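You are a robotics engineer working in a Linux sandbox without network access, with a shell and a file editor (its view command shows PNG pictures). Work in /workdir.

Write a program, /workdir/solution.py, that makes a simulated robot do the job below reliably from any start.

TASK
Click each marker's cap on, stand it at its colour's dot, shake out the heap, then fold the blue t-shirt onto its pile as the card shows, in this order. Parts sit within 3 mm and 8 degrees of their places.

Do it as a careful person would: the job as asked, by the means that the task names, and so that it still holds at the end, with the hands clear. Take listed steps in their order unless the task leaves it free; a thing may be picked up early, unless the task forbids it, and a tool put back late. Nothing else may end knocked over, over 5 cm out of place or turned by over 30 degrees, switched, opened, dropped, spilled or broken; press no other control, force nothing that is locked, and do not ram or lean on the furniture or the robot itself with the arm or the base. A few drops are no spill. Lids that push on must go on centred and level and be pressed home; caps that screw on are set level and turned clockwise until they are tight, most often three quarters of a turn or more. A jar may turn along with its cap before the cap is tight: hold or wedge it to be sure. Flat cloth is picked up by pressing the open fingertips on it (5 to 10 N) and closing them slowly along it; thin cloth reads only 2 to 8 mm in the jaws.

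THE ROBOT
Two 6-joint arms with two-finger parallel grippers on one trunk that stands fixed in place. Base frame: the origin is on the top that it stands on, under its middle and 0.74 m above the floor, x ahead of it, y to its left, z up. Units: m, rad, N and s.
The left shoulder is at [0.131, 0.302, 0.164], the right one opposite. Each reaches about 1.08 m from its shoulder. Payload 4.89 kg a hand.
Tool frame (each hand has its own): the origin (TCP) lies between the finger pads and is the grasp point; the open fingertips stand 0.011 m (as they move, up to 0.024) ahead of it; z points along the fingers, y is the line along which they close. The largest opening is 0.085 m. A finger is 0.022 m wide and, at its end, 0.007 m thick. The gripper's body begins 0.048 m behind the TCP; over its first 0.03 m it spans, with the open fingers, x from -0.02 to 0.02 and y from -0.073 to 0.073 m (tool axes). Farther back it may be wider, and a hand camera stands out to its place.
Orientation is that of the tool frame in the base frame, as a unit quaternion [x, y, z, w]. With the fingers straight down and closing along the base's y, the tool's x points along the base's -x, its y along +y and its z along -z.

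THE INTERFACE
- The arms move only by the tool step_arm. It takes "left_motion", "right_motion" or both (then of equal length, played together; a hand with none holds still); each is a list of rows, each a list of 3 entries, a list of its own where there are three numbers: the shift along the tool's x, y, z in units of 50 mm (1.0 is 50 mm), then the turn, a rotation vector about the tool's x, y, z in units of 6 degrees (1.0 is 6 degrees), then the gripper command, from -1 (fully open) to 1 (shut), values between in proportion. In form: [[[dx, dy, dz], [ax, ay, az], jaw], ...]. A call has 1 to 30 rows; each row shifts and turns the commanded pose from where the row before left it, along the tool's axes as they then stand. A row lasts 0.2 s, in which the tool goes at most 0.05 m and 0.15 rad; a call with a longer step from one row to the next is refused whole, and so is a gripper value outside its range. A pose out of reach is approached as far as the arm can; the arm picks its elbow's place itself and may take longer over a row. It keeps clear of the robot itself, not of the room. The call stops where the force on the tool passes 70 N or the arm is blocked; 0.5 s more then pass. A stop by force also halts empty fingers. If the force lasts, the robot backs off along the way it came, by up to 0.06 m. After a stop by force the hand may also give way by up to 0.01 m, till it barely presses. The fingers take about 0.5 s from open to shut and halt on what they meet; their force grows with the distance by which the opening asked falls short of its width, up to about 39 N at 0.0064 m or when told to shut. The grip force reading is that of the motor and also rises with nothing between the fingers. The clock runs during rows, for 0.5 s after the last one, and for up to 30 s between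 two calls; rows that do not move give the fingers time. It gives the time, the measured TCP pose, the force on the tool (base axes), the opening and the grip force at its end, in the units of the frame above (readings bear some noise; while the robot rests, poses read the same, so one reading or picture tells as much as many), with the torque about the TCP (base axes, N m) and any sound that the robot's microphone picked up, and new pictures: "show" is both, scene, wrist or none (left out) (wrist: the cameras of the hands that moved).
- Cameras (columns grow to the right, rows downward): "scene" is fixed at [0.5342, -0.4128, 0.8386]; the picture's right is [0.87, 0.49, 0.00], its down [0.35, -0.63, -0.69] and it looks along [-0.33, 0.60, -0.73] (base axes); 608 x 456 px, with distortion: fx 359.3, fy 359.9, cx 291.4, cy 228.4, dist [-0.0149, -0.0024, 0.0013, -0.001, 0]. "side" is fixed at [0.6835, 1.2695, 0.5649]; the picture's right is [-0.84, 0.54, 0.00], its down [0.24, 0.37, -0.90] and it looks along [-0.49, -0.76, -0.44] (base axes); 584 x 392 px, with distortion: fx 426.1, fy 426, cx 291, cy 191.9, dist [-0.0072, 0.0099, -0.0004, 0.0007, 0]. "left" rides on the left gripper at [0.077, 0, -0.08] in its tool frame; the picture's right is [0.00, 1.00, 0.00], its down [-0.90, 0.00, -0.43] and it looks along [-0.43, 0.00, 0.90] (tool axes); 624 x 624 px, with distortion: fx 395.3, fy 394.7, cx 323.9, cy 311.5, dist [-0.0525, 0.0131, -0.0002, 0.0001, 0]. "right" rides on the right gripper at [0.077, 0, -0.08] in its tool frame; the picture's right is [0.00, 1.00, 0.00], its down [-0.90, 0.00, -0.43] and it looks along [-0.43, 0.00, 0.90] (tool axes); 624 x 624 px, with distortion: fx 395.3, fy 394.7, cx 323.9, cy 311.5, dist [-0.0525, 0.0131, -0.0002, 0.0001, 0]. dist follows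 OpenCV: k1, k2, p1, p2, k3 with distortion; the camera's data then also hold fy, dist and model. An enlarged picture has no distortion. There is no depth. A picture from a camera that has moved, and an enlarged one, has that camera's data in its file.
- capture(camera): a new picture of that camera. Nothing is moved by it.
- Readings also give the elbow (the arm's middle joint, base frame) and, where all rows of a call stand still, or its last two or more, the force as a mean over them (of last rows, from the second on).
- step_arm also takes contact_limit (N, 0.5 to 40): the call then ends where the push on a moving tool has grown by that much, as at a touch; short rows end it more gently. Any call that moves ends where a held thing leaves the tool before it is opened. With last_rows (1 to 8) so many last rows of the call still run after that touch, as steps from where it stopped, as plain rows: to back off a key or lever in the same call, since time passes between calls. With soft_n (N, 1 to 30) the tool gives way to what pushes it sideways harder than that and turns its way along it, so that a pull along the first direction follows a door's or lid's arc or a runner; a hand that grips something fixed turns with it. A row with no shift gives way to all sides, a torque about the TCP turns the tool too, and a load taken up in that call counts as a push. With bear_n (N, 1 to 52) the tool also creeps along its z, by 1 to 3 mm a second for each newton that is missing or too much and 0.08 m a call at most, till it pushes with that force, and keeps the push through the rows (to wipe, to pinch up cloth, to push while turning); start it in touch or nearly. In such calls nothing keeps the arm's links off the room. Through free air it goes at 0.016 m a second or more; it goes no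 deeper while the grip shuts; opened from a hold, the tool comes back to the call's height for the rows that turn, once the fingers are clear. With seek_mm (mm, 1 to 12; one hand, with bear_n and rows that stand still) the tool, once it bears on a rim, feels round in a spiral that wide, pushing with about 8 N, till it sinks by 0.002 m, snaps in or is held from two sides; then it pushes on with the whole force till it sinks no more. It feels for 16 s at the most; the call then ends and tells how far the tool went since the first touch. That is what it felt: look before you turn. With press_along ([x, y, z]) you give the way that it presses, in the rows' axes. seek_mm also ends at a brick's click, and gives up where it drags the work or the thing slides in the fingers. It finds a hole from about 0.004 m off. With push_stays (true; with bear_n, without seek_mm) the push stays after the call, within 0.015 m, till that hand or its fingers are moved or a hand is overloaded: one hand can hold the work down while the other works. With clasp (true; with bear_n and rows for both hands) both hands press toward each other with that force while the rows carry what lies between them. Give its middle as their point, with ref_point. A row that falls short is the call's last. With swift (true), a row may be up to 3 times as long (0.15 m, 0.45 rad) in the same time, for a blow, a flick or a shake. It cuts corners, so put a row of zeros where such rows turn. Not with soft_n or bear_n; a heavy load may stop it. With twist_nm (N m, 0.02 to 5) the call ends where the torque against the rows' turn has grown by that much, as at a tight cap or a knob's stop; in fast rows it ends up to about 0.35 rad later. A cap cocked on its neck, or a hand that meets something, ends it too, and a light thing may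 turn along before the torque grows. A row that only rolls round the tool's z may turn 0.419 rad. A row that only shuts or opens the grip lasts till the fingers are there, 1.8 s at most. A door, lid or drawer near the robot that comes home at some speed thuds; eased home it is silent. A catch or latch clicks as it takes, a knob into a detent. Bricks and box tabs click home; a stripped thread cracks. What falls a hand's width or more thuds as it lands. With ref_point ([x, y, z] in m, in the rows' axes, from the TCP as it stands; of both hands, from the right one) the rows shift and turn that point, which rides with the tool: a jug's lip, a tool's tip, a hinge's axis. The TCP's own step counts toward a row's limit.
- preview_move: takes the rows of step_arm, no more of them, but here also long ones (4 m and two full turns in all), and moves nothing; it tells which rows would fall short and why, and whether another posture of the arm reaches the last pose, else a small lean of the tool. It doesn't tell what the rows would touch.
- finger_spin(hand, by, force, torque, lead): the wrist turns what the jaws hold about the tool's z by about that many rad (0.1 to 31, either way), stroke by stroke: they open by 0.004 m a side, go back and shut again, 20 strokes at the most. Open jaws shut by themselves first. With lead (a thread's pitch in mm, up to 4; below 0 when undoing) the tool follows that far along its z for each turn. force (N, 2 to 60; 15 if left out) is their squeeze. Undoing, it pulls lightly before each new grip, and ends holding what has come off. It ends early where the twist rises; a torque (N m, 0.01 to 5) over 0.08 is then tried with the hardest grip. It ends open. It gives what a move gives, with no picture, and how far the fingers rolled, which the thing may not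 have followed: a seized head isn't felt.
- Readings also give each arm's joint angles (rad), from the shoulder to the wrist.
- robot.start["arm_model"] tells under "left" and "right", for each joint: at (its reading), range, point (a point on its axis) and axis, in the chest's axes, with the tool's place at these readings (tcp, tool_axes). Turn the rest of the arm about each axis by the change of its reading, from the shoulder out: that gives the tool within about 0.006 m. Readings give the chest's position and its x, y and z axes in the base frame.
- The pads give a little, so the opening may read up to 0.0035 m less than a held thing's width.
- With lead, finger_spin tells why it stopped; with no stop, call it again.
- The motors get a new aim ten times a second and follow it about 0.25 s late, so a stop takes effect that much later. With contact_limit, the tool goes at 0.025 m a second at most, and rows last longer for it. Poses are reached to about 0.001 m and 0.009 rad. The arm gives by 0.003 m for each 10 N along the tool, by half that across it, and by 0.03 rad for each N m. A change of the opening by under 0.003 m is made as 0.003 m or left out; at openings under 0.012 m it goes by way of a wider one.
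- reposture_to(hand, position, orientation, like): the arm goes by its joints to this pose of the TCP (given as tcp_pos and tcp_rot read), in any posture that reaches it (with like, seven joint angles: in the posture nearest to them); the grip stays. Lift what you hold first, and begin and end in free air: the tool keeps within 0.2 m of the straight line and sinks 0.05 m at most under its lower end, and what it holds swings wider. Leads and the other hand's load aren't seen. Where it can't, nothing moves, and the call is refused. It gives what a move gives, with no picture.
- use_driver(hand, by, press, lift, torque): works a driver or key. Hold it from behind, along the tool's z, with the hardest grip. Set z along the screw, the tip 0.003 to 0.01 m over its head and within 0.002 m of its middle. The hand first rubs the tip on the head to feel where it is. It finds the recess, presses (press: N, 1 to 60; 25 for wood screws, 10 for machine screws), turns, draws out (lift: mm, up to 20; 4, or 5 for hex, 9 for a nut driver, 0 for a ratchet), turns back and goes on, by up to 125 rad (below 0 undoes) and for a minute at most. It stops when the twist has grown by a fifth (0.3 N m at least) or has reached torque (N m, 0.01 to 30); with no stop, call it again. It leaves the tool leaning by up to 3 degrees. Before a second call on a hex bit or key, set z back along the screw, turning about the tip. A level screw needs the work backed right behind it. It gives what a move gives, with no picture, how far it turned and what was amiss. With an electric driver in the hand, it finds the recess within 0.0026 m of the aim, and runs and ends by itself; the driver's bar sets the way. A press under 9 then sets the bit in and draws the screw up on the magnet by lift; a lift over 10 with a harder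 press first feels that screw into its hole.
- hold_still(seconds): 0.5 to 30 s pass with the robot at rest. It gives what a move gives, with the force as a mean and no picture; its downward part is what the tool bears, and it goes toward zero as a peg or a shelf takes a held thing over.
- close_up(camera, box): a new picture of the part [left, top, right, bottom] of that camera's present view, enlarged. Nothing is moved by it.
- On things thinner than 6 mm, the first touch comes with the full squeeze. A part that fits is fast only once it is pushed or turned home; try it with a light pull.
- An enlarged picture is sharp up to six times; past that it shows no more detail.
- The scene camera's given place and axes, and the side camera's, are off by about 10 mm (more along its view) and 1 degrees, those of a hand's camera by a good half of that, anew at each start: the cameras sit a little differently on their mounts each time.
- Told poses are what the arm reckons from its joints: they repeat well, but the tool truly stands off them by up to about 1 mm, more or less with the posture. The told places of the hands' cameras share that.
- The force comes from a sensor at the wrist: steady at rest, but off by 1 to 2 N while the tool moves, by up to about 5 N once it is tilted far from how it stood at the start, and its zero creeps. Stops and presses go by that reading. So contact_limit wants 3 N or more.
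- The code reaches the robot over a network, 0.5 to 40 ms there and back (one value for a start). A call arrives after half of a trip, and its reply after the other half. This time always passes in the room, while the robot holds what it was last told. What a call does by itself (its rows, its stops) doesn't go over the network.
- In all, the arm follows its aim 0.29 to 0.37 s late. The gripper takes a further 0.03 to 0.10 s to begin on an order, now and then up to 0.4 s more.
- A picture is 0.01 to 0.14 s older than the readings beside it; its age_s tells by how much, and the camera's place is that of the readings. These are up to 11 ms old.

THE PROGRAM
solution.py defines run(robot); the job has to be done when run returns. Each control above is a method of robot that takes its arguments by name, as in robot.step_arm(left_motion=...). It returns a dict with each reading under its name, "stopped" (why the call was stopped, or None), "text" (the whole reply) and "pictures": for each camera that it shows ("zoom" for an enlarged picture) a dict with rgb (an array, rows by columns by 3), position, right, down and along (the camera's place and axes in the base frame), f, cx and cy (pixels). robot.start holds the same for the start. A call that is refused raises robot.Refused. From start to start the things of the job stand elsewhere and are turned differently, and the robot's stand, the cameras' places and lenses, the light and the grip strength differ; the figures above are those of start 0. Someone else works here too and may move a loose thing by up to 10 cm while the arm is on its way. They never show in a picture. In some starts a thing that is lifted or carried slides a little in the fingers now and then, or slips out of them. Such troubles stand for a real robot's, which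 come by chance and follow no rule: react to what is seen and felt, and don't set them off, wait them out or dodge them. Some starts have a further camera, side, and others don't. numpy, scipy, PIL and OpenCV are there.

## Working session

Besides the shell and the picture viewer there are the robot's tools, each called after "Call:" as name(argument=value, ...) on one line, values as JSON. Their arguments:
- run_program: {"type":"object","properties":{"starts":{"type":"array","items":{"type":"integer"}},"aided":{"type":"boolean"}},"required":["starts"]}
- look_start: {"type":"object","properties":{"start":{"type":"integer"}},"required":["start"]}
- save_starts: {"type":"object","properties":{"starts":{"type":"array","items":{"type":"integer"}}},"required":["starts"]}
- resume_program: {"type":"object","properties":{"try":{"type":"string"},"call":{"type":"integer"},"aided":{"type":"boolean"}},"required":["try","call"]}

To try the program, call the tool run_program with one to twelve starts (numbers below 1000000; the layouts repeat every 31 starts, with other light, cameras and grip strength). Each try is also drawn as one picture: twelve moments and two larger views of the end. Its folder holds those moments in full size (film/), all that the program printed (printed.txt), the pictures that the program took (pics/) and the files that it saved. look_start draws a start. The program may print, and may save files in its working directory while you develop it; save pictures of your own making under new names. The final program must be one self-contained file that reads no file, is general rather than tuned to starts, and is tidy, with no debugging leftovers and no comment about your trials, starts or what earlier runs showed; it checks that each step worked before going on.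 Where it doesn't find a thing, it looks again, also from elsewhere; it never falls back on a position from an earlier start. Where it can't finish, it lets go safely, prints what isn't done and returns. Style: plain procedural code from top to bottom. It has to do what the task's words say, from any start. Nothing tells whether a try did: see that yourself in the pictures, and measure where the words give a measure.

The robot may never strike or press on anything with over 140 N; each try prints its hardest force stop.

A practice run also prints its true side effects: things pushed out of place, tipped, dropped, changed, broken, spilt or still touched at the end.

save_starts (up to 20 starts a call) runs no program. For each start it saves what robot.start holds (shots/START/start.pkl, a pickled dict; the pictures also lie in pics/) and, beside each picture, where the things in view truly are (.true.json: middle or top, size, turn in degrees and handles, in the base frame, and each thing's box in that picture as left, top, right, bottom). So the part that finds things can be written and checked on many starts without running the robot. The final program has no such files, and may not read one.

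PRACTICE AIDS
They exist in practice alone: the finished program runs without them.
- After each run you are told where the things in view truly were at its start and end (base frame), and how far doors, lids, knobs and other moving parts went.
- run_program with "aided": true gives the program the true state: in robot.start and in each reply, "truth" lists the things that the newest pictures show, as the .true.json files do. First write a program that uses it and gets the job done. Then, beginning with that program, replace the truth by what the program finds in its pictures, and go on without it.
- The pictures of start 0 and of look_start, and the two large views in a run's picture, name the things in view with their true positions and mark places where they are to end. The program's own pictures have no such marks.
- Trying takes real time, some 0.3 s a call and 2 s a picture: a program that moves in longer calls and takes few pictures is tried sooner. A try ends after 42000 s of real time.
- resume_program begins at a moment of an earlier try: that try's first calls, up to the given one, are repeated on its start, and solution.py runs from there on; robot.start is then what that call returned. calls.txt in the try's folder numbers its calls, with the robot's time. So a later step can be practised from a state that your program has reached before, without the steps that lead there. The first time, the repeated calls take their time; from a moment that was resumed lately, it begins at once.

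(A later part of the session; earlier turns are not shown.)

```bash
cd /workdir && cat t64.py t78.py; python t78.py 082; grep ^turn runs/082*/log.txt | awk '{print $1,$2}' | tr '\n' ' '; W=5 python t64.py 082_start190 082_start194 082_start195 082_start196 082_start197 082_start205
```

```text
"""table stages in fixed frame with pinch spots: t64.py dirs..."""
from tsee import *
import os,re
n=270; rows=[]
for a in sys.argv[1:]:
  r,_,first=a.partition(':')
  for dr in sorted(glob.glob(f'runs/{r}')):
    log=open(dr+'/log.txt').read(); ims=[]
    parts=re.split(r'\n\[(?:diag|flat|flatter|stuck|strip|one|x|table)\]',log)[1:]
    fs=[f for f in sorted(glob.glob(dr+'/v*.pkl'),key=lambda f:int(re.search(r'/v(\d+)',f).group(1))) if re.search(r'_(diag|flat|flatter|stuck|strip|one|x|table)\.pkl',f)]
    for f,part in list(zip(fs,parts))[int(first or 0):]:
        d=pickle.load(open(f,'rb')); setup(d); t=d['truth'] or {}
        c,half=np.array([0.27,0.50])+d['shift'][:2],0.36
        g=np.dstack([*np.meshgrid(c[0]+np.linspace(-half,half,n),c[1]+np.linspace(-half,half,n),indexing='ij'),np.full((n,n),0.005)])
        im=np.zeros((n,n,3),np.uint8)
        for v in d['views']:
            ok=warp(v,g,255-255*v['hidden'])==255; im[ok]=warp(v,g)[ok]
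        im=np.ascontiguousarray(im[:,:,::-1]); px=lambda p: tuple(int(x) for x in (((np.array(p[:2])-c)/half/2+0.5)*n)[::-1])
        for p in t.get('own_corners',[])[:2]: cv2.circle(im,px(p),2,(0,0,255),-1)
        if 'neck' in t: cv2.circle(im,px(t['neck']),2,(255,0,255),-1)
        q=re.search(r'\[(?:pinch|slide) (.*?)\] t=.*?\| l (\[.*?\]).*?\| r (\[.*?\])',part)
        if q:
            for h,k in (('l[',2),('r[',3)):
                if h in q.group(1): cv2.circle(im,px(eval(q.group(k))),4,(0,255,255),1)
        cv2.putText(im,f[5:-4].replace('start',''),(3,12),0,0.4,(0,255,255),1)
        ims.append(im)
    rows+=ims
W=int(os.environ.get('W',6)); rows+=[np.zeros((n,n,3),np.uint8)]*(-len(rows)%W)
cv2.imwrite('tmp/a.png',np.vstack([np.hstack(rows[i:i+W]) for i in range(0,len(rows),W)]))
"""each spread: pinch, span, outcome"""
import sys,glob,numpy as np,pickle,re
from t71 import load
for d in [d for r in sys.argv[1:] for d in sorted(glob.glob(f'runs/{r}*'))]:
    log=open(d+'/log.txt').read()
    parts=re.split(r'\n\[(?:diag|flat|flatter|stuck|strip|one|x|table)\]',log)
    fs=[f for f in sorted(glob.glob(d+'/v*.pkl'),key=lambda f:int(re.search(r'/v(\d+)',f).group(1))) if re.search(r'_(diag|flat|flatter|stuck|strip|one|x|table)\.pkl',f)]
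    for k,fn in enumerate(fs):
        if not fn.endswith('_flat.pkl'): continue
        G,m=load(fn); S=G['S']
        if m is None: print(fn,'none'); continue
        P=re.findall(r'\[pinch (.*?) cost.*?\| l (\[.*?\]).*?w([\d.]+) \| r (\[.*?\]).*?w([\d.]+)',parts[k])[-1]
        sp=re.search(r'span ([\d.]+) ([\d.]+) \[(.*?)\] \[(.*?)\]',parts[k]); var=re.search(r'variant (.*)',parts[k])
        t0=pickle.load(open(fs[k-1],'rb'))['truth']; t=pickle.load(open(fn,'rb'))['truth']
        edge,out=G['outline']([1,-1]); lie,mi=G['match'](m,edge,out,G['ABOUT_AHEAD'])
        ok=~np.isnan(mi)&(G['on_shirt'](lie,*edge.T)[:,:2]<S['table'][1]+0.015).all(1)
        share=((mi[ok]<0.01)&(mi[ok]>-0.02)).sum()/max(ok.sum(),100); goal=G['best_lie']()
        hem=sorted([np.array(G['in_shirt'](lie,p)) for p in t['own_corners'][:2]],key=lambda p:p[1])
        print(f"{fn[5:-9].replace('start',''):12s} from {fs[k-1].split('_')[-1][:-4]:7s} dy {S['shift'][1]:+.2f} r{float(P[4])*1e4:3.0f} l{float(P[2])*1e4:3.0f}",re.sub(r'[\s.]+',' ',P[0]),
              sp and f"sp {float(sp[1]):.3f} {float(sp[2]):.3f} T{(float(sp[4].split()[1])-float(sp[3].split()[1]))/2:.1f}",
              f"-> {share:.2f} open {t['lies_open']:.2f} ang {lie[2]*57.3:.0f}/{goal[2]*57.3:.0f} d{((lie-goal)[:2]*1e3).round().astype(int)} hem {(hem[0]*1e3).round().astype(int)} {(hem[1]*1e3).round().astype(int)}",var[1] if var else '')
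082_186/v15  from diag    dy -0.00 r 23 l 40 r[108 46 ] l[233 -15 ] sp 0.341 0.393 T0.6 -> 0.88 open 0.96 ang 102/104 d[ -2 -19] hem [  28 -175] [ -4 164] 
082_187/v06  from diag    dy +0.00 r 27 l 20 r[86 30 ] l[231 -0 ] sp 0.365 0.392 T0.2 -> 0.97 open 0.98 ang 98/104 d[-15 -29] hem [  16 -160] [  2 172] 
082_188/v06  from diag    dy +0.05 r 51 l 35 r[96 15 ] l[240 14 ] sp 0.339 0.389 T2.0 -> 0.67 open 0.94 ang 99/106 d[-35 -42] hem [  14 -128] [  4 152] 
082_188/v13  from diag    dy +0.05 r 27 l 24 r[100 15 ] l[245 14 ] sp 0.365 0.391 T0.7 -> 0.86 open 0.97 ang 103/106 d[-13 -14] hem [  -4 -169] [  0 167] 
082_190/v13  from diag    dy +0.10 r 23 l 19 r[129 45 ] l[94 45 ] sp 0.354 0.393 T1.1 -> 0.95 open 0.97 ang 100/106 d[-14 -25] hem [   4 -170] [  3 169] 
082_194/v06  from diag    dy +0.10 r 51 l 20 r[127 45 ] l[252 -30 ] sp 0.337 0.390 T1.4 -> 0.90 open 0.95 ang 96/106 d[-45 -56] hem [  10 -143] [  3 153] 
082_195/v06  from diag    dy +0.10 r 36 l 16 r[96 15 ] l[240 15 ] sp 0.306 0.391 T1.2 -> 0.91 open 0.94 ang 99/106 d[-18 -30] hem [   1 -148] [ 12 133] 
082_195/v13  from diag    dy +0.10 r 23 l 20 r[118 45 ] l[243 15 ] sp 0.344 0.392 T0.9 -> 0.81 open 0.92 ang 103/106 d[-8 -5] hem [  15 -170] [  3 154] 
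082_196/v06  from diag    dy +0.10 r 17 l 24 r[111 30 ] l[236 0 ] sp 0.324 0.391 T-0.4 -> 0.94 open 0.97 ang 104/106 d[ 8 -1] hem [   0 -164] [  5 158] 
082_196/v13  from diag    dy +0.10 r 36 l 17 r[98 15 ] l[243 15 ] sp 0.353 0.391 T1.0 -> 0.71 open 0.93 ang 94/106 d[-50 -55] hem [   0 -142] [ 21 167] 
082_197/v15  from diag    dy +0.10 r 24 l 20 r[95 15 ] l[239 15 ] sp 0.349 0.391 T2.0 -> 0.72 open 0.91 ang 95/106 d[-51 -70] hem [  13 -110] [ 37 155] 
082_199/v06  from diag    dy -0.10 r 24 l 20 r[97 15 ] l[242 15 ] sp 0.346 0.391 T1.1 -> 0.59 open 0.92 ang 98/100 d[ -4 -11] hem [ 371 -264] [470  22] 
082_205/v06  from diag    dy +0.10 r 32 l 16 r[127 46 ] l[93 45 ] sp 0.349 0.391 T1.5 -> 0.93 open 0.96 ang 97/106 d[-31 -44] hem [  29 -143] [  1 163] 
082_205/v13  from diag    dy +0.10 r 32 l 28 r[99 15 ] l[245 15 ] sp 0.352 0.391 T2.2 -> 0.67 open 0.91 ang 95/106 d[-61 -68] hem [  56 -109] [ 64 188] 
082_209/v06  from diag    dy +0.10 r 48 l 29 r[130 46 ] l[255 -30 ] sp 0.346 0.391 T2.0 -> 0.89 open 0.97 ang 98/106 d[-32 -37] hem [   0 -157] [ -2 163] 
runs/082_start186/log.txt:turn -157.92528989633604 runs/082_start186/log.txt:turn 116.73175935653904 runs/082_start186/log.txt:turn 105.1392210397313 runs/082_start186/log.txt:turn 44.86455299322992 runs/082_start187/log.txt:turn -115.2878536901348 runs/082_start187/log.txt:turn 108.0715415384766 runs/082_start187/log.txt:turn 40.247737685673 runs/082_start187/log.txt:turn 120.87471496920466 runs/082_start188/log.txt:turn -113.86499877712822 runs/082_start188/log.txt:turn -170.39589012439137 runs/082_start188/log.txt:turn -176.68493496503777 runs/082_start190/log.txt:turn -157.78479702926995 runs/082_start190/log.txt:turn 171.41074470788828 runs/082_start190/log.txt:turn 148.0007903061305 runs/082_start194/log.txt:turn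 -120.78256382687061 runs/082_start194/log.txt:turn 166.78001418579254 runs/082_start194/log.txt:turn -164.69844345524382 runs/082_start194/log.txt:turn 161.26824772995843 runs/082_start195/log.txt:turn -153.30915349660802 runs/082_start195/log.txt:turn 106.95727830770568 runs/082_start195/log.txt:turn 143.25812476021144 runs/082_start196/log.txt:turn -120.93837876182704 runs/082_start196/log.txt:turn 123.91475521054207 runs/082_start196/log.txt:turn 35.6321522260244 runs/082_start197/log.txt:turn -161.41109524467453 runs/082_start197/log.txt:turn 164.7398173464353 runs/082_start197/log.txt:turn 171.7579765845719 runs/082_start197/log.txt:turn 83.66081836354812 runs/082_start199/log.txt:turn -159.06544762403416 runs/082_start199/log.txt:turn 166.78437878747673 runs/082_start199/log.txt:turn -157.56339207742724 runs/082_start199/log.txt:turn -174.6230412881505 runs/082_start205/log.txt:turn -121.17367053587265 runs/082_start205/log.txt:turn 165.6402581068752 runs/082_start205/log.txt:turn 98.30322494184384 runs/082_start208/log.txt:turn -161.58799949777745 runs/082_start208/log.txt:turn 125.20891265384353 runs/082_start208/log.txt:turn 130.88761250925148 runs/082_start208/log.txt:turn 33.19165113272726 runs/082_start209/log.txt:turn -115.56540498494013 runs/082_start209/log.txt:turn 123.10105919241948 runs/082_start209/log.txt:turn 44.697664920733445 runs/082_start209/log.txt:turn -116.22654704286532 
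```

View /workdir/tmp/a.png

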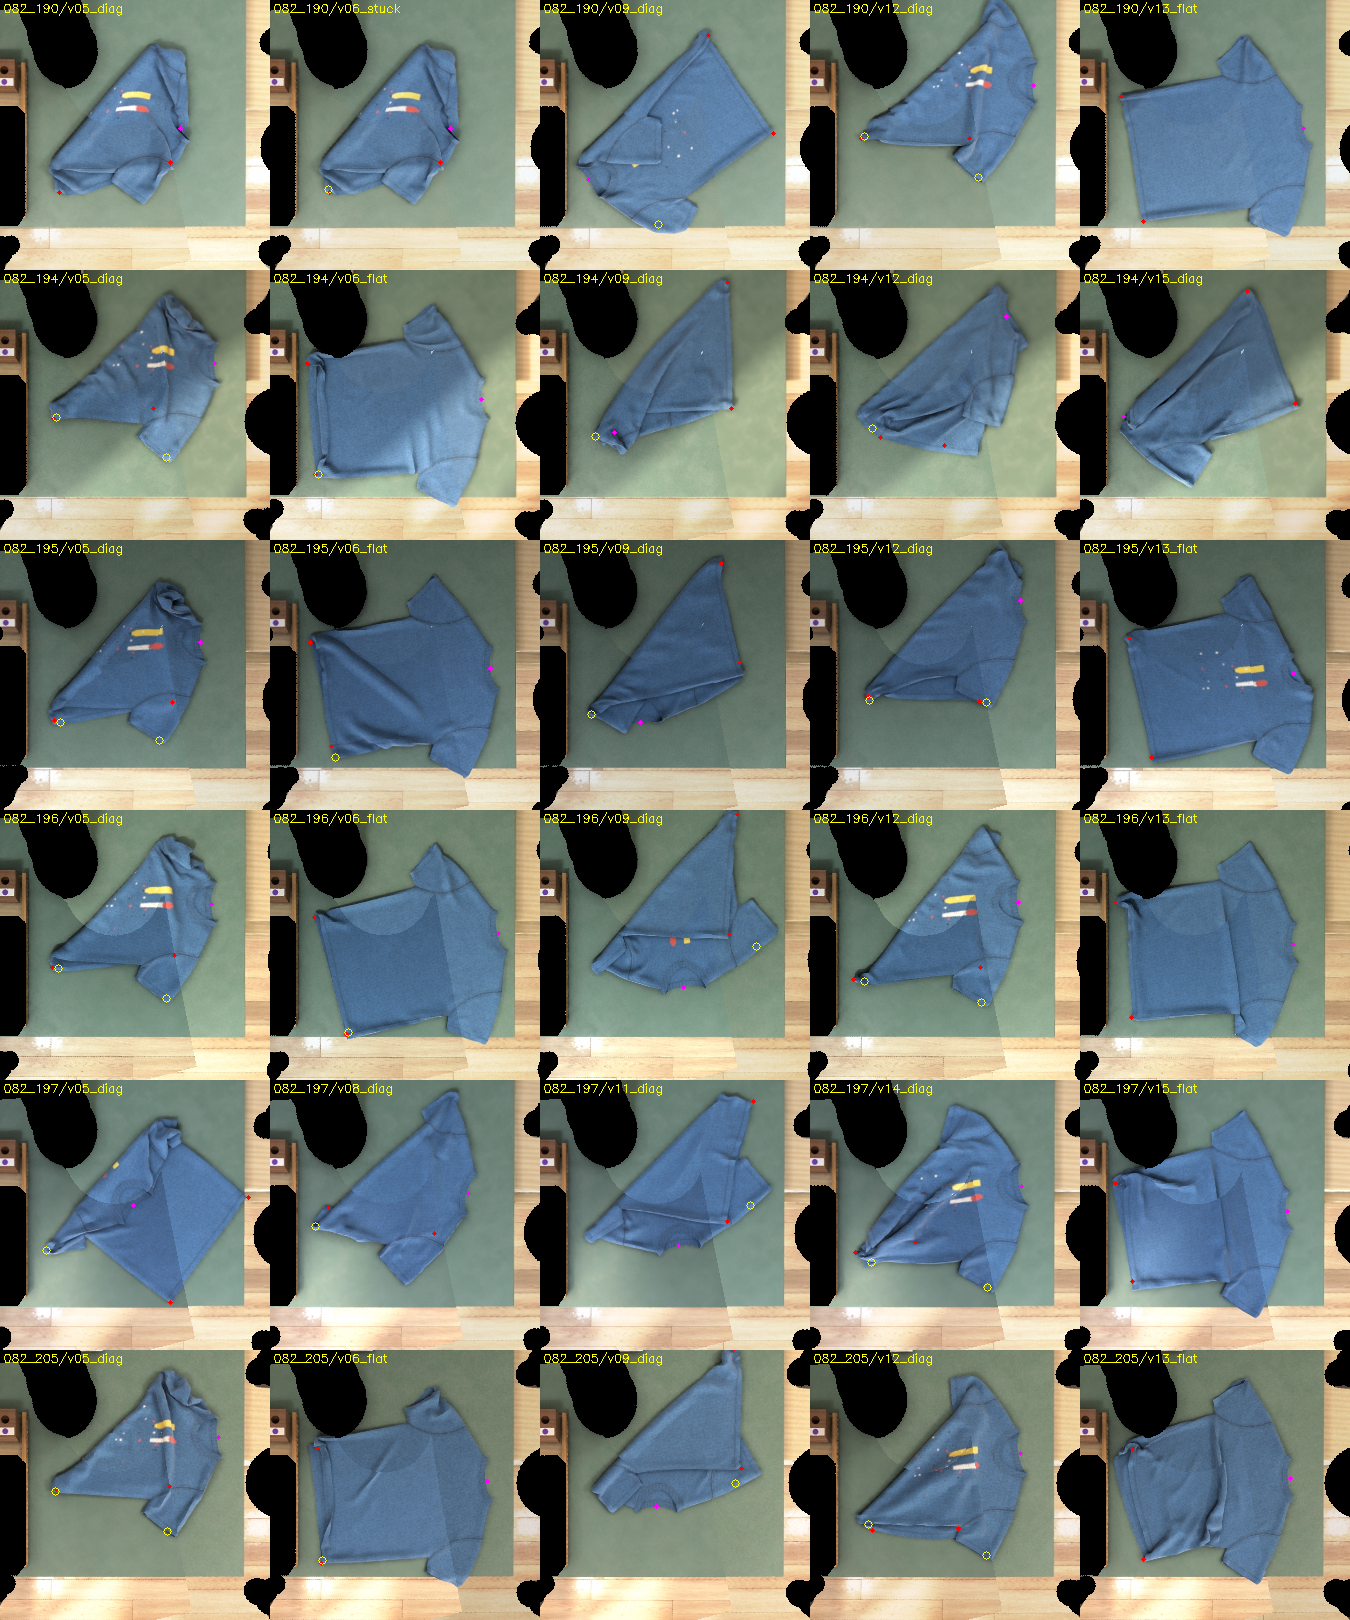

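```bash
cd /workdir && python lg2.py 081; python t78.py 081
```

```text
== 081_start155 Pl0=59@50 Pr15=23@86 L0.45/0.49 
  <0.00u 86:1.00 92:0.00> Pr30=23,l0=27@133 
  <0.92d 101:1.00 103:1.00> Pr45=20,l45=20@170 chk[0.88 1.00 -0.011 0.014] Pr-15=23,l15=31@199 chk[0.96 1.00 -0.005 0.010] Pr15=55,l15=47@242 neck[ 0.001 -0.003] Pl0=86,r-14=86@300 !on pile [-0.116  0.133 -0.103  0.103] [-0.015  0.004]! H77/91/70/66(17,157) H76/88/68/66(100,36) !STUCK forced [fold, check_pile] 360.4! Pl45=23@402 Pr15=23@439 L0.35/0.35 
  <0.00u 115:0.66 119:0.00> Pr15=23,l15=23@482 
  <0.95d 102:1.00 102:1.00> Pr30=20,l45=23@521 chk[0.91 1.00 -0.010 0.010] Pr-15=23,l-15=27@550 chk[0.95 1.00 -0.010 0.008] Pr15=59,l15=27@592 neck[ 0.002 -0.005] Pl0=101,r-14=97@651 !on pile [-0.112  0.127 -0.103  0.114] [-0.014  0.011]! H71/97/66/66(196,137) H72/87/67/66(193,158) H72/81/66/66(17,13)
== 081_start157 Pl0=36@49 Pr16=23@88 L0.43/0.45 
  <0.00u 99:1.00 80:0.00> Pr15=23,l15=40@134 
  <0.95d 100:1.00 101:1.00> Pr15=50,l45=23@175 chk[0.91 1.00 -0.006 0.014] Pr15=23,l0=56@211 chk[0.88 0.99 -0.001 0.016] Pr0=23,l30=23@245 Pr0=40,l30=43@259 neck[0.006 0.005] Pl-1=83,r-15=89@315 !on pile [-0.119  0.123 -0.109  0.105] [-0.009  0.003]! H74/87/68/60(31,0) !STUCK forced [fold, check_pile] 354.2! Pl46=20@387 Pr15=20@425 L0.39/0.42 
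  <0.00d 106:0.00 84:0.00> Pl0=23@469 Pr15=20@503 L0.52/0.47 
  <0.00u 126:0.00 87:0.00> Pl0=23@550 Pr0=23@584 L0.51/0.53 
  <0.33d 118:0.00 110:0.00> Pl0=23@638 Pr-15=26@669 L0.57/0.55 
  <0.00d 90:0.00 121:0.00>
== 081_start159 Pl-1=45@44 Pr15=24@79 L0.45/0.49 
  <0.00u 90:1.00 71:0.21> Pr30=24,l15=16@132 
  <0.78d 97:1.00 92:1.00> S5,63 S3,10 
  <0.90d 101:1.00 97:1.00> S26,14 S25,23 
  <0.83d 99:1.00 99:1.00> Pr30=19,l15=29@265 
  <0.00u 106:1.00 99:0.32> Pr46=24,l15=16@306 
  <0.84d 102:1.00 96:1.00> S9,19 S9,6 
  <0.92d 99:1.00 99:1.00> Pr45=29,l45=32@400 chk[0.85 0.96 -0.004 0.020] Pr30=24,l15=40@434 chk[1.00 1.00 -0.004 0.007] Pr30=48,l31=32@474 neck[ 0.006 -0.008] Pl0=88,r-14=80@534 !on pile [-0.122  0.131 -0.107  0.12 ] [-0.017  0.026]! !STUCK the shirt doesnt lie square on the pile [fold, check_pile, check_pile] 564.4! !STUCK the arms have no room for a move with the shirt [shake_out, pinch, plan, plan] 585.8! Pl30=45@625 Pr30=51@660 L0.45/0.46 
  <0.00u 100:0.00 88:0.00>
== 081_start163 Pl0=48@47 Pr16=24@84 L0.48/0.48 
  <0.00u 97:1.00 75:0.32> Pr15=28,l15=32@130 
  <0.95d 101:1.00 98:1.00> Pr30=24,l45=15@172 chk[0.84 0.95 -0.015 0.019] Pr15=32,l15=32@198 chk[0.78 0.95 -0.004 0.016] Pr17=56,l33=71@238 neck[-0.     0.011] Pl0=76,r-15=112@297 !on pile [-0.122  0.132 -0.098  0.125] [-0.008 -0.003]! !STUCK the shirt doesnt lie square on the pile [fold, check_pile, check_pile] 328.6! Pl30=52@367 Pr-1=20@401 L0.42/0.44 
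  <0.00d 124:0.36 93:0.00> Pl0=24@441 Pr15=20@468 L0.55/0.54 
  <0.40d 101:0.00 74:0.00> Pl0=20@511 Pr16=20@536 L0.53/0.54 
  <0.34d 96:0.00 78:0.00> Pl0=24@578 Pr15=60@609 L0.55/0.55 
  <0.41d 120:0.00 102:0.00> Pl0=0@656 Pl0=20@665 Pr15=52@694 L0.58/0.56 
  <0.37d 108:0.00 86:0.00>
== 081_start164 Pl0=32@50 Pr0=43@89 L0.49/0.52 
  <0.00u 99:0.89 77:0.55> Pr30=29,l-1=19@136 
  <0.66d 93:1.00 94:1.00> S0,30 S8,50 
  <0.86d 89:0.89 89:1.00> S1,12 
  <0.89d 87:0.89 89:1.00> 
  <0.90d 90:0.89 89:1.00> Pr15=24,l15=24@251 
  <0.00u 106:0.77 89:0.37> Pr30=19,l14=24@289 
  <0.96d 105:1.00 103:1.00> Pr30=19,l45=29@328 chk[0.88 1.00 -0.010 0.012] Pr30=24,l15=19@357 chk[0.93 1.00 -0.004 0.010] Pr30=53,l31=36@394 neck[-0.007 -0.002] Pl-1=72,r-14=89@446 !on pile [-0.124  0.125 -0.114  0.1  ] [-0.008 -0.013]! H74/85/67/66(188,125)
== 081_start165 Pl0=20@43 Pr15=20@82 L0.46/0.50 
  <0.00u 99:0.66 74:0.55> Pr15=24,l15=28@130 
  <0.90d 104:1.00 103:1.00> S13,0 
  <0.98d 104:1.00 101:1.00> Pr30=24,l59=20@208 chk[0.93 1.00 -0.008 0.010] Pr31=43,l15=36@242 chk[0.88 1.00 -0.002 0.011] Pr30=43,l31=52@281 neck[-0.001 -0.006] Pl-1=92,r-14=92@342 !on pile [-0.111  0.135 -0.101  0.103] [-0.018  0.003]! H76/87/69/65(34,158) !STUCK forced [fold, check_pile] 381.9! Pl30=52@424 Pr15=32@459 L0.40/0.43 
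  <0.00u 99:0.00 126:0.00> Pl0=20@501 Pr30=20@529 L0.58/0.58 
  <0.41d 128:0.00 69:0.00> Pl0=32@574 Pr15=32@600 L0.52/0.53 
  <0.00d 80:0.66 75:0.00> !STUCK the shirts corner isnt where it should be [spread, hem_hold, corner_at] 628.1! 
  <0.00d 80:0.66 97:0.00> Pl0=36@656 Pr31=28@688 L0.40/0.40 
  <0.00u 133:0.66 113:0.66>
== 081_start166 Pl0=44@50 Pr15=44@93 L0.46/0.50 
  <0.00u 89:1.00 68:0.89> Pr15=20,l-30=20@145 
  <0.95d 100:1.00 99:1.00> Pr46=20,l30=20@197 chk[0.88 0.98 -0.011 0.017] Pr15=27,l15=27@226 chk[0.78 0.94 -0.004 0.016] Pr30=56,l31=64@267 neck[ 0.003 -0.001] Pl-1=84,r-14=100@321 !on pile [-0.113  0.131 -0.104  0.098] [-0.013 -0.   ]! H75/88/64/59(33,158) !STUCK forced [fold, check_pile] 362.0! Pl30=48@404 Pr16=24@444 L0.41/0.44 
  <0.00u 92:0.00 126:0.00> Pl15=24@492 Pr0=44@524 L0.54/0.56 
  <0.36d 129:0.00 70:0.00> Pl0=24@565 Pr30=52@598 L0.54/0.54 
  <0.00d 82:1.00 75:0.00> !STUCK the shirts corner isnt where it should be [spread, hem_hold, corner_at] 627.1! 
  <0.00d 82:1.00 79:0.00> Pl0=52@657 Pr30=20@684 L0.55/0.54 
  <0.37d 102:0.00 100:0.00>
== 081_start168 Pl0=30@46 Pr15=33@86 L0.46/0.49 
  <0.00u 92:0.89 61:0.00> Pr-30=22,l0=22@133 
  <0.97d 97:0.62 95:0.95> Pr15=22,l58=22@176 chk[0.74 0.82 -0.006 0.038] Pr-15=19,l-15=22@206 chk[0.82 0.94 -0.004 0.025] Pr0=30,l15=30@241 neck[-0.004  0.004] Pl0=89,r-14=100@301 !on pile [-0.115  0.123 -0.105  0.097] [-0.018 -0.002]! H77/90/69/68(16,158) !STUCK forced [fold, check_pile] 339.2! Pl30=19@381 Pr0=22@412 L0.43/0.44 
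  <0.00d 96:0.00 84:0.00> Pl0=19@461 Pr0=59@497 L0.52/0.50 
  <0.00d 84:0.00 64:0.00> Pl0=22@550 Pr1=59@587 L0.50/0.47 
  <0.00u 107:0.89 77:0.55> Pr15=30,l15=19@633 
  <0.00d 78:0.36 85:0.55> !STUCK the shirts corner isnt where it should be [spread, hem_hold, corner_at] 664.8! 
  <0.00d 78:0.36 85:0.55> !STUCK an arm cant reach the shirt [spread, pinch, plan] 678.4! 
  <0.00d 78:0.36 85:0.55>
== 081_start169 Pl0=40@51 Pr15=23@89 L0.47/0.48 
  <0.00u 93:0.85 59:0.00> Pr15=23,l15=17@140 
  <1.00d 97:0.96 97:0.59> Pr15=21,l46=36@184 chk[0.85 0.93 -0.008 0.033] Pr-15=40,l-15=27@217 chk[0.89 0.93 -0.007 0.032] Pr17=63,l15=36@260 neck[-0.005 -0.02 ] Pl-1=88,r-15=71@322 !on pile [-0.127  0.129 -0.107  0.122] [-0.001  0.028]! !STUCK the shirt doesnt lie square on the pile [fold, check_pile, check_pile] 352.6! Pl30=17@390 Pr-15=23@420 L0.43/0.43 
  <0.00u 113:0.00 74:0.00> Pl0=27@473 Pr-15=27@512 L0.54/0.55 
  <0.00d 125:0.00 65:0.00> Pl0=21@566 Pr0=23@594 L0.53/0.53 
  <0.00d 113:0.00 82:0.00> Pl15=36@642 Pr15=23@673 L0.53/0.51 
  <0.48d 112:0.00 77:0.00>
== 081_start174 Pl0=56@47 Pr15=20@84 L0.45/0.48 
  <0.00u 88:1.00 69:0.55> Pr15=60,l-30=20@136 
  <0.94d 97:1.00 96:1.00> Pr30=44,l59=16@184 chk[0.84 0.96 -0.008 0.018] Pr15=20,l15=44@218 chk[0.94 1.00 -0.006 0.013] Pr17=44,l32=56@261 neck[ 0.007 -0.003] Pl0=88,r-14=100@320 !on pile [-0.114  0.136 -0.099  0.119] [-0.02   0.012]! H73/82/67/67(6,158) !STUCK forced [fold, check_pile] 361.5! Pl30=44@406 Pr15=27@445 L0.39/0.38 
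  <0.00u 109:0.00 124:0.00> Pl0=40@495 Pr0=32@529 L0.50/0.52 
  <0.28d 114:0.00 82:0.00> Pl0=44@577 Pr16=52@617 !STUCK the shirt slipped out of the fingers [shake_out, stretch, follow] 623.9! !STUCK the arms have no room for a move with the shirt [<lambda>, plan, plan] 631.1! !STUCK the arms have no room for a move with the shirt [<lambda>, plan, plan] 631.1! !STUCK the arms have no room for a move with the shirt [<lambda>, plan, plan] 631.1! !STUCK the arms have no room for a move with the shirt [<lambda>, plan, plan] 631.1! !STUCK the shirt isnt found [any_hold, find_heap] 672.8! !STUCK the shirt isnt found [any_hold, find_heap] 703.8! !STUCK the shirt isnt found [any_hold, find_heap] 735.1! !STUCK the shirt isnt found [any_hold, find_heap] 768.0! !STUCK the shirt isnt found [any_hold, find_heap] 800.6! !STUCK the shirt isnt found [any_hold, find_heap] 831.5! !STUCK the shirt isnt found [any_hold, find_heap] 862.7! !STUCK the shirt isnt found [any_hold, find_heap] 896.6! !STUCK the shirt isnt found [any_hold, find_heap] 928.5! !STUCK the shirt isnt found [any_hold, find_heap] 963.0! !STUCK the shirt isnt found [any_hold, find_heap] 995.1! !STUCK the shirt isnt found [any_hold, find_heap] 1027.9!
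== 081_start176 Pl0=61@54 Pr15=23@90 L0.44/0.48 
  <0.00u 88:1.00 74:0.00> Pr45=23,l0=23@140 
  <1.00d 97:0.85 98:0.62> Pr15=23,l58=23@182 chk[0.82 0.96 -0.011 0.022] Pr-16=19,l-14=30@212 chk[0.92 0.96 -0.004 0.028] Pr15=65,l15=30@257 neck[-0.005 -0.005] Pl0=87,r-14=87@317 !on pile [-0.121  0.117 -0.105  0.105] [-0.008  0.001]! H76/86/67/63(67,0) !STUCK forced [fold, check_pile] 355.9! Pl-15=57@399 Pr15=23@435 L0.40/0.44 !STUCK an arm fell short of its goal [shake_out, follow, go, play] 450.6! !STUCK an arm fell short of its goal [put_shirt_down, release, go, play] 452.2! !STUCK an arm fell short of its goal [release, go, play] 453.9! 
  <0.28d 82:0.00 112:0.00> Pl0=68@491 Pr0=19@520 L0.45/0.46 
  <0.36d 96:0.00 80:0.00> Pl0=19@564 Pr-15=23@596 L0.58/0.56 
  <0.00d 119:0.00 60:0.00> Pl0=19@650 Pr15=19@682 L0.52/0.55 
  <0.34d 103:0.00 54:0.00>
== 081_start184 Pl0=44@50 Pr15=30@86 L0.45/0.48 
  <0.00u 95:1.00 85:0.00> Pr-15=37,l15=15@142 
  <0.96d 97:1.00 95:0.89> Pr30=52,l45=30@187 chk[0.88 0.98 -0.008 0.013] Pr-15=41,l-15=48@223 chk[0.86 0.99 -0.004 0.015] Pr30=63,l31=48@271 neck[-0.008 -0.004] Pl0=92,r-14=111@326 !on pile [-0.11   0.123 -0.098  0.103] [-0.018  0.006]! H77/91/72/69(14,157) H76/85/71/69(0,0) !STUCK forced [fold, check_pile] 385.8! Pl30=19@427 Pr0=19@460 L0.47/0.48 
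  <0.00u 99:0.00 74:0.00> Pl0=41@520 Pr15=0@552 Pr15=19@560 L0.49/0.49 
  <0.32d 110:0.00 86:0.00> Pl15=41@616 Pr15=37@652 L0.53/0.55 
  <0.00u 106:0.00 62:0.00>
081_155/v06  from diag    dy -0.00 r 23 l 27 r[87 30 ] l[231 -0 ] sp 0.360 0.391 T0.5 -> 0.92 open 0.96 ang 101/104 d[ -3 -17] hem [  13 -175] [  3 166] 
081_155/v22  from diag    dy -0.00 r 23 l 23 r[115 15 ] l[260 15 ] sp 0.342 0.391 T1.2 -> 0.95 open 0.97 ang 102/104 d[  3 -20] hem [  13 -170] [ -5 162] 
081_157/v06  from diag    dy +0.05 r 23 l 40 r[100 15 ] l[244 15 ] sp 0.343 0.392 T1.5 -> 0.95 open 0.97 ang 101/106 d[ -6 -21] hem [   3 -156] [ 13 168] 
081_159/v06  from diag    dy +0.10 r 24 l 16 r[130 30 ] l[234 15 ] sp 0.356 0.392 T-1.1 -> 0.78 open 0.91 ang 95/106 d[-41 -47] hem [   7 -127] [ 69 156] 
081_159/v09  from flatter dy +0.10 r 19 l 29 r[99 30 ] l[244 15 ] sp 0.347 0.373 T-1.6 -> 0.68 open 0.91 ang 104/106 d[-24 -10] hem [   3 -130] [ 37 163] 
081_159/v10  from flat    dy +0.10 r 24 l 16 r[106 46 ] l[251 15 ] sp 0.331 0.373 T-1.8 -> 0.84 open 0.94 ang 99/106 d[-13 -26] hem [   6 -129] [ 30 155] 
081_163/v06  from diag    dy +0.10 r 28 l 32 r[97 15 ] l[242 15 ] sp 0.355 0.391 T1.3 -> 0.95 open 0.97 ang 102/106 d[-27 -33] hem [   7 -144] [ 10 176] 
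081_164/v06  from diag    dy +0.10 r 29 l 19 r[99 30 ] l[244 -1 ] sp 0.336 0.391 T1.1 -> 0.66 open 0.88 ang 95/106 d[-45 -57] hem [  51 -124] [ 34 139] 
081_164/v10  from flatter dy +0.10 r 24 l 24 r[89 15 ] l[234 15 ] sp 0.341 0.373 T1.1 -> 0.66 open 0.87 ang 104/106 d[-23  -6] hem [  -2 -140] [ 19 161] 
081_164/v11  from flat    dy +0.10 r 19 l 24 r[107 30 ] l[251 14 ] sp 0.354 0.372 T0.8 -> 0.96 open 0.98 ang 104/106 d[ -4 -16] hem [   2 -159] [  7 169] 
081_165/v06  from diag    dy +0.10 r 24 l 28 r[119 15 ] l[244 15 ] sp 0.360 0.392 T0.3 -> 0.90 open 0.98 ang 104/106 d[ -7 -16] hem [   8 -157] [ 11 170] 
081_166/v06  from diag    dy +0.10 r 20 l 20 r[109 15 ] l[274 -30 ] sp 0.362 0.392 T0.4 -> 0.95 open 0.96 ang 100/106 d[-17 -26] hem [   2 -157] [  6 161] 
081_168/v06  from diag    dy -0.10 r 22 l 22 r[271 -30 ] l[236 -0 ] sp 0.365 0.392 T0.9 -> 0.97 open 0.96 ang 96/100 d[-10 -19] hem [   8 -176] [  7 158] 
081_168/v26  from diag    dy -0.10 r 30 l 19 r[107 15 ] l[252 15 ] sp 0.336 0.392 T0.6 -> 0.36 open 0.75 ang 84/100 d[-87 -72] hem [ 51 -46] [113  80] 
081_169/v06  from diag    dy -0.10 r 23 l 17 r[93 15 ] l[238 15 ] sp 0.364 0.391 T1.1 -> 1.00 open 0.96 ang 97/100 d[-25 -14] hem [   3 -147] [ 11 161] 
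081_174/v06  from diag    dy +0.10 r 60 l 20 r[108 15 ] l[273 -30 ] sp 0.365 0.392 T1.2 -> 0.94 open 0.97 ang 98/106 d[-29 -39] hem [   7 -152] [  2 158] 
081_176/v06  from diag    dy -0.10 r 23 l 23 r[108 45 ] l[233 -0 ] sp 0.359 0.391 T0.8 -> 1.00 open 0.95 ang 98/100 d[ -8 -17] hem [  11 -178] [  5 160] 
081_184/v06  from diag    dy -0.05 r 37 l 15 r[275 -15 ] l[239 15 ] sp 0.357 0.391 T-0.5 -> 0.96 open 0.96 ang 98/102 d[-32 -20] hem [  11 -163] [  7 165] 
```

```bash
cd /workdir && cat t83.py; cat src/dbg.py; python t83.py 081
```

```text
"""first fold: strip, half, pile views with true pile positions"""
from tsee import *
import re,os
n=290; ims=[]
for r in sys.argv[1:]:
  for dr in sorted(glob.glob(f'runs/{r}*')):
    fs=sorted(glob.glob(dr+'/v*_pile.pkl'),key=lambda f:int(re.search(r'/v(\d+)',f).group(1)))[:2]
    o=[]
    for k,f in enumerate(fs):
        d=pickle.load(open(f,'rb')); setup(d); t=d['truth']; v=d['v']; c=np.array([0.35,0.081,0])+d['shift']
        piles=[x for x in v['truth'] if x['name'].startswith('folded')]
        p=max(piles,key=lambda x:x['centre'][2]) if piles else None
        o.append(f"pile {((np.array(p['centre'])-c)*1e3).round()} {p.get('turn')}" if p else '')
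        if k: o.append(f"c {((np.array(t['centre'])-c)*1e3).round()[:2]} neck {((np.array(t['neck'])-c)*1e3).round()[:2]} {((np.array(t['corners'])-c)*1e3).round()[:,:2].astype(int).tolist()}")
        half=0.17
        g=np.dstack([*np.meshgrid(c[0]+np.linspace(-half,half,n),c[1]+np.linspace(-half,half,n),indexing='ij'),np.full((n,n),0.065)])
        im=np.ascontiguousarray(warp(v,g)[:,:,::-1]); px=lambda p: tuple(int(x) for x in (((np.array(p[:2])-c[:2])/half/2+0.5)*n)[::-1])
        for q in t['own_corners'][:2]: cv2.circle(im,px(q),2,(0,0,255),-1)
        cv2.circle(im,px(t['neck']),2,(255,0,255),-1)
        pc=np.array(p['centre'] if p and p['centre'][2]>0.03 else c)
        cv2.rectangle(im,px(pc[:2]-[.122,.1075]),px(pc[:2]+[.122,.1075]),(0,255,0),1)
        cv2.putText(im,f[5:-4].replace('start',''),(3,12),0,0.4,(0,255,255),1); ims.append(im)
    print(dr[5:],*o)
W=6; ims+=[np.zeros((n,n,3),np.uint8)]*(-len(ims)%W)
cv2.imwrite('tmp/a.png',np.vstack([np.hstack(ims[i:i+W]) for i in range(0,len(ims),W)]))

import time as _time, os as _os, re as _re, builtins as _b
_T0 = _time.time()
_m = _re.search(r"start(\d+)", _os.getcwd())
START = int(_m.group(1)) if _m else int(_os.environ.get("START", 0))
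np.set_printoptions(precision=3, suppress=True, linewidth=200)
_LOG = open("log.txt", "w") if _m else None


def print(*a, **k):
    _b.print(*a, file=_LOG, flush=True)


def say(tag=""):
    r = S["last"]
    print(f"[{tag}] t={r['time']} wall={_time.time() - _T0:.0f}", *[f"| {h[0]} {np.round(r[h + '_tcp_pos'], 3).tolist()} F{r[h + '_contact_force']} w{r[h + '_gripper_width']:.4f}" for h in HANDS])


def shot(*cams):
    out = None
    for c in cams:
        r = S["robot"].capture(camera=c)
        for t in r.get("truth") or []:
            if t["name"] == "blue t-shirt":
                out = t
    if out:
        print("   truth", out["own_corners"], out["neck"], out["lies_open"], out["top_z"])
    return out


_call = call


def call(name, **kw):
    r = _call(name, **kw)
    extra = [l for l in r["text"].splitlines() if not _re.match(r"(time|left_|right_|chest|stopped in row|left joints|right joints|head pan|stops so far)", l)]
    if extra and _LOG:
        print("   ##", name, " | ".join(extra)[:300], [np.round(np.r_[r[h + "_tcp_pos"], r[h + "_tcp_rot"]], 3).tolist() for h in HANDS] if "meet" in r["text"] else "")
    return r


import pickle as _pickle
_count = [0]
_snap = snap
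TRUTH = [None]


def snap(hand, tag=""):
    r = S["robot"].capture(camera=hand)
    v = view(r["pictures"][hand], hand)
    t = [t for t in r.get("truth") or [] if t["name"] == "blue t-shirt"]
    TRUTH[0] = t[0] if t else None
    v["truth"] = r.get("truth")
    if tag:
        _count[0] += 1
        if t:
            print("   truth", tag, t[0].get("own_corners"), t[0].get("neck"), t[0].get("lies_open"), t[0].get("top_z"))
        if _LOG:
            _pickle.dump(dict(v=v, truth=TRUTH[0], shift=S["shift"], poses={h: pose(h) for h in HANDS}, all=r.get("truth")), open(f"v{_count[0]:02d}_{tag}.pkl", "wb"))
    return v


def fake_markers():
    for colour in COLOURS:
        S["rods"][colour, "standing"] = dict(kind="standing", colour=colour, length=0.142, centre=at(S["dots"][colour] - 0.0283 * X, 0.088), axis=Z)


def quick_setup():
    if _LOG:
        set_up_cameras()
    else:
        T = {t["name"]: t for t in S["robot"].start["truth"]}
        S["shift"] = at(np.array(T["class board"]["centre"][:2]) - [0.285, -0.002], 0)
        S["table"] = np.array([[-0.33, -0.63], [0.52, 0.80]]) + S["shift"][:2]
        S["dots"] = {c: vec(0.1475, 0.048 + 0.04 * k, 0.049) + S["shift"] for k, c in enumerate(COLOURS)}
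        park("left"); park("right")
    fake_markers()


def keep(tag, views):
    _count[0] += 1
    t = TRUTH[0]
    say(tag)
    if t:
        print("   truth", tag, {k: v for k, v in t.items() if k not in ("name", "box", "centre")})
    if _LOG:
        _pickle.dump(dict(views=views, v=views and views[0], truth=t, shift=S["shift"], mount=S["mount"], poses={h: pose(h) for h in HANDS}), open(f"v{_count[0]:02d}_{tag}.pkl", "wb"))


def resume_setup(path):
    d = _pickle.load(open("/workdir/runs/" + path, "rb"))
    S["shift"] = d["shift"]
    S["table"] = np.array([[-0.33, -0.63], [0.52, 0.80]]) + S["shift"][:2]
    for v in d["views"]:
        place, axes = v["told"]
        S["mount"][v["hand"]] = np.r_[axes.T @ (v["place"] - place), cv2.Rodrigues(axes.T @ v["axes"])[0].ravel()]
    S["mount"].update(d.get("mount", {}))
    S["dots"] = {c: vec(0.1475, 0.048 + 0.04 * k, 0.049) + S["shift"] for k, c in enumerate(COLOURS)}
    fake_markers()
    pretend_slid()
    for h in HANDS:
        S["jaw"][h] = 1.0 if opening(h) < 0.012 else jaw_of(opening(h))


def pretend_slid():
    S["block moved"] = -Y * max(0, S["shift"][1] - 0.01 - S["shift"][0] / 3)
    for rod in S["rods"].values():
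        rod["centre"] = rod["centre"] + S["block moved"]


_FILM = []


def film(tag, cams=HANDS, box=(130, 190, 520, 580)):
    if not _LOG or not cams:
        return
    for c in sorted(cams, key=str):
        if c in HANDS:
            im = S["robot"].capture(camera=c)["pictures"][c]["rgb"][box[1]:box[3], box[0]:box[2]]
        else:
            im = S["robot"].close_up(camera=c[0], box=list(c[1]))["pictures"]["zoom"]["rgb"]
        im = cv2.resize(np.ascontiguousarray(im[:, :, ::-1]), (260, 260), interpolation=cv2.INTER_AREA)
        cv2.putText(im, f"{tag} {c[0]}"[:30], (3, 14), 0, 0.45, (0, 255, 255), 1)
        _FILM.append(im)
    n = 6
    rows = _FILM + [np.zeros_like(_FILM[0])] * (-len(_FILM) % n)
    cv2.imwrite("sheet.png", np.vstack([np.hstack(rows[i:i + n]) for i in range(0, len(rows), n)]))


RUN = int(_re.search(r"runs/(\d+)", _os.getcwd()).group(1)) if _m else int(_os.environ.get("RUN", 0))


def old_map(path, z=0.003):
    resume_setup(path)
    return cloth_map(_pickle.load(open("/workdir/runs/" + path, "rb"))["views"], z)


def guarded(f):
    try:
        f()
    except Exception as e:
        import traceback
        print("CRASH", traceback.format_exc()[-700:])
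        say("end")


def truth(tag, hand="left"):
    snap(hand)
    t = TRUTH[0]
    print("   truth", tag, *(f"{h[0]} {tip_of(h)} {lean_of(h).round()}" for h in HANDS), *([t["own_corners"][:2], t["neck"], t["top_z"], t["corners"]] if t else []))


def oblique():
    approach({"right": lookout("right", vec(0.35, 0.081, 0.06) + S["shift"], 0.36, (100, 120, 80), ASIDE, (65, 55))})
    v = snap("right")
    if _LOG:
        cv2.imwrite("oblique.png", v["rgb"][:, :, ::-1])


def more_views(tag):
    views = []
    for heading, tilt in [(180, 25), (150, 12), (105, 25)]:
        approach({"right": lookout("right", vec(0.35, 0.081, 0.06) + S["shift"], 0.33, (heading, heading + 15), ASIDE, (tilt, tilt + 10))})
        views.append(glance("right", False))
    keep(tag, views)


def failed(e):
    import traceback
    print("STUCK", e, [f.name for f in traceback.extract_tb(e.__traceback__)][1:], S["last"]["time"])


def true_rods(tag):
    r = S["robot"].capture(camera="scene")
    print("   true", tag, *[f"{t['name']} {t['centre']} {t.get('tilt')}" for t in r.get("truth") or [] if "marker" in t["name"]], sep=" | ")


V = {"facing": float(_os.environ.get("FACING", 75))}


def prepare():
    S["dice"] = np.random.default_rng(START)
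    global PATIENCE
    PATIENCE = 430, 680
081_start155 pile [ 1.  0. 40.] None pile [ 2. -2. 40.] None c [ 6. -2.] neck [-113.   -4.] [[117, -92], [93, 101], [-109, 87], [-106, -92]]
081_start157 pile [ 0. -0. 40.] None pile [ 0. -2. 40.] None c [ 8. -0.] neck [-116.  -10.] [[105, -99], [114, 99], [-101, 98], [-112, -98]]
081_start159 pile [ 0. -0. 40.] None pile [  3. -12.  40.] None c [11. 10.] neck [-119.   11.] [[123, -71], [102, 115], [-120, 84], [-106, -87]]
081_start163 pile [ 0.  0. 40.] None pile [ 1. -2. 40.] None c [9. 7.] neck [-108.  -14.] [[109, 106], [-100, 90], [-111, -80], [109, -92]]
081_start164 pile [ 1. -1. 40.] None pile [ 1. -1. 40.] None c [ 14. -14.] neck [-106.   -9.] [[119, -109], [118, 82], [-104, 71], [-97, -108]]
081_start165 pile [-0. -0. 40.] None pile [ 1. -3. 40.] None c [-0.  4.] neck [-119.    9.] [[114, -89], [102, 102], [-117, 89], [-100, -92]]
081_start166 pile [-0. -0. 40.] None pile [ 1. -3. 40.] None c [ 3. -5.] neck [-116.  -10.] [[110, -98], [102, 88], [-95, 96], [-112, -92]]
081_start168 pile [ 0. -0. 40.] None pile [ 0. -1. 40.] None c [ 5. -7.] neck [-108.   -8.] [[110, -100], [105, 94], [-104, 84], [-97, -102]]
081_start169 pile [ 0.  0. 40.] None pile [ 1. -6. 40.] None c [13. 15.] neck [-109.   14.] [[123, -75], [104, 121], [-99, 110], [-91, -99]]
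081_start174 pile [-0. -0. 40.] None pile [-0. -1. 40.] None c [ 1. 12.] neck [-122.   11.] [[105, -91], [106, 110], [-107, 102], [-116, -75]]
081_start176 pile [ 0. -1. 40.] None pile [ 0. -1. 40.] None c [10.  0.] neck [-103.    0.] [[114, -93], [106, 105], [-106, 92], [-96, -96]]
081_start184 pile [ 1.  0. 40.] None pile [ 1.  0. 40.] None c [3. 0.] neck [-105.   -2.] [[112, -90], [95, 101], [-118, 74], [-115, -83]]
```

View /workdir/tmp/a.png

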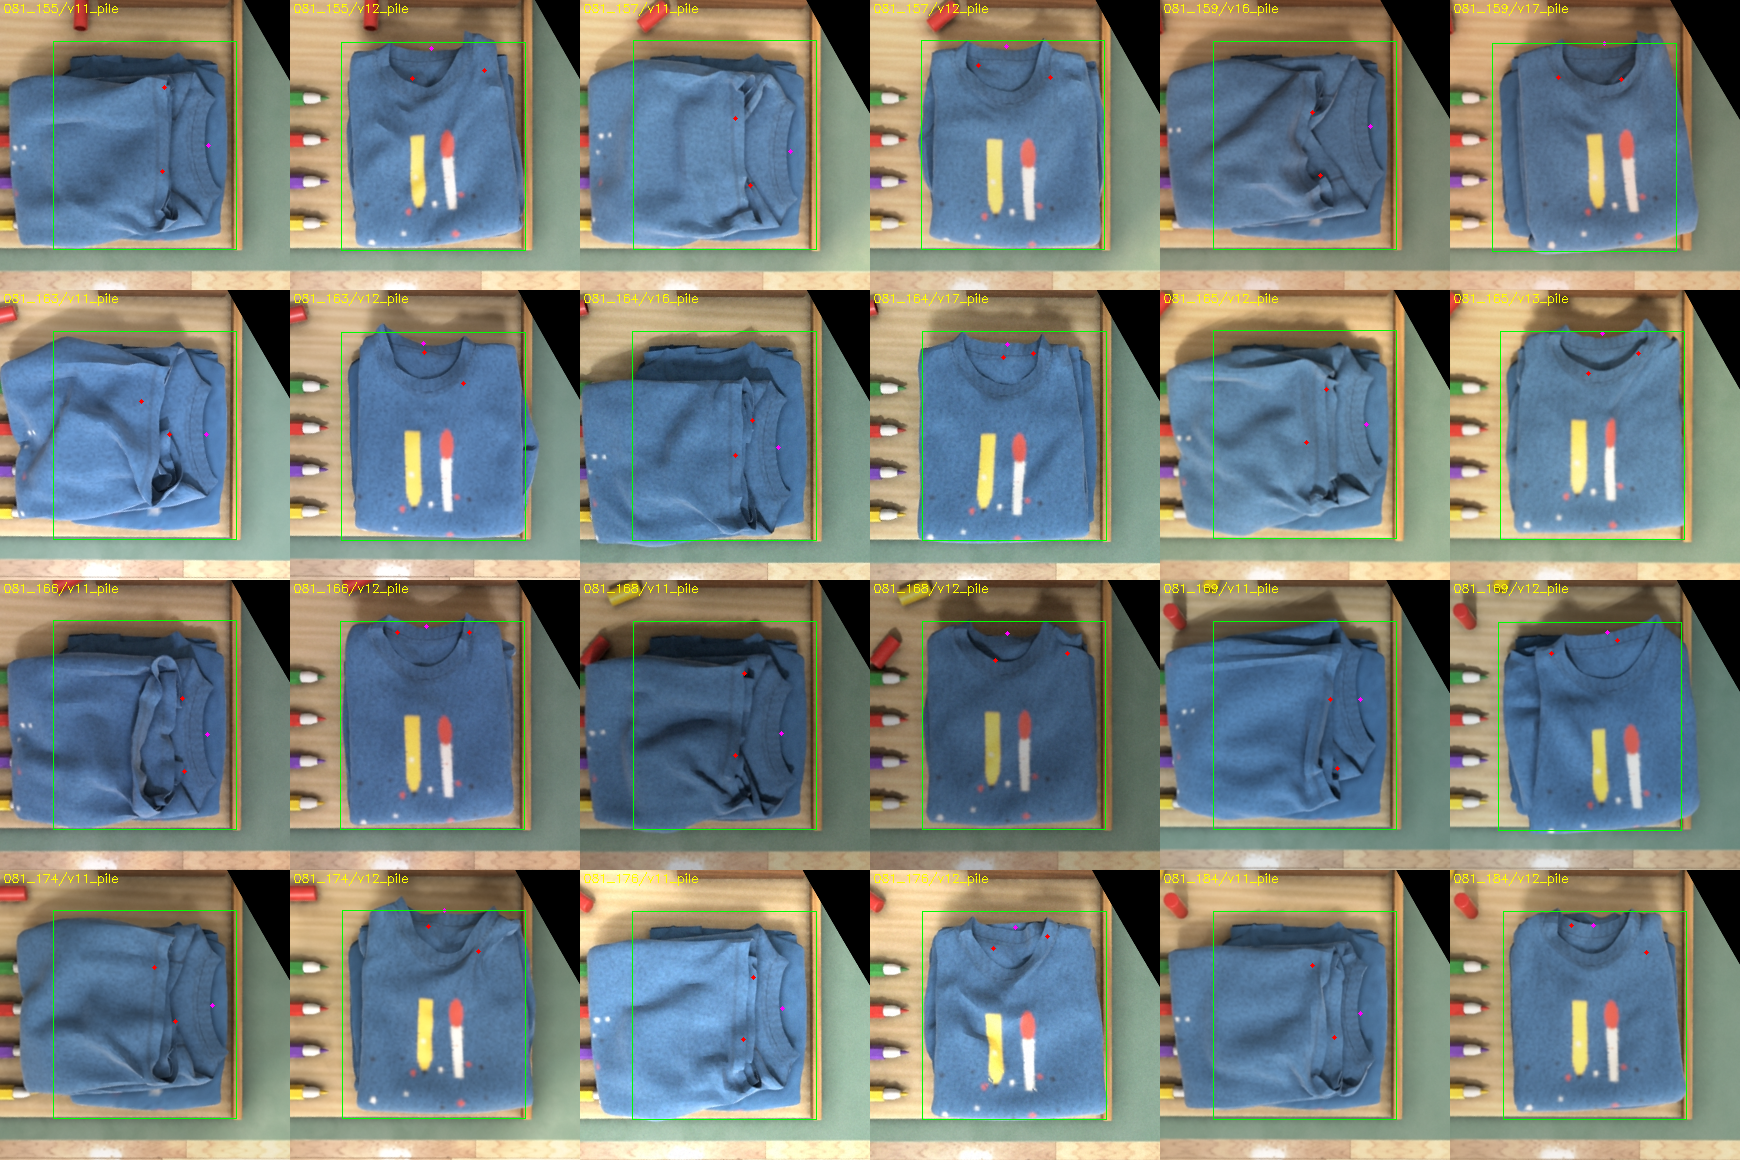

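```bash
cd /workdir && W=5 python t64.py 082_start208 082_start209 082_start199 082_start188 082_start186 082_start187; grep -o "t=[0-9.]* wall=[0-9]*" runs/081_start174/log.txt | awk 'NR%8==0' | tr '\n' ';'
```

```text
t=136.5 wall=1242;t=267.2 wall=2255;t=379.3 wall=2963;t=506.4 wall=4132;t=653.9 wall=5342;t=691.8 wall=5375;t=726.3 wall=5405;t=759.4 wall=5434;t=796.0 wall=5464;t=829.5 wall=5495;t=862.7 wall=5523;t=909.3 wall=5557;t=947.6 wall=5589;t=985.8 wall=5620;t=1019.1 wall=5646;
```

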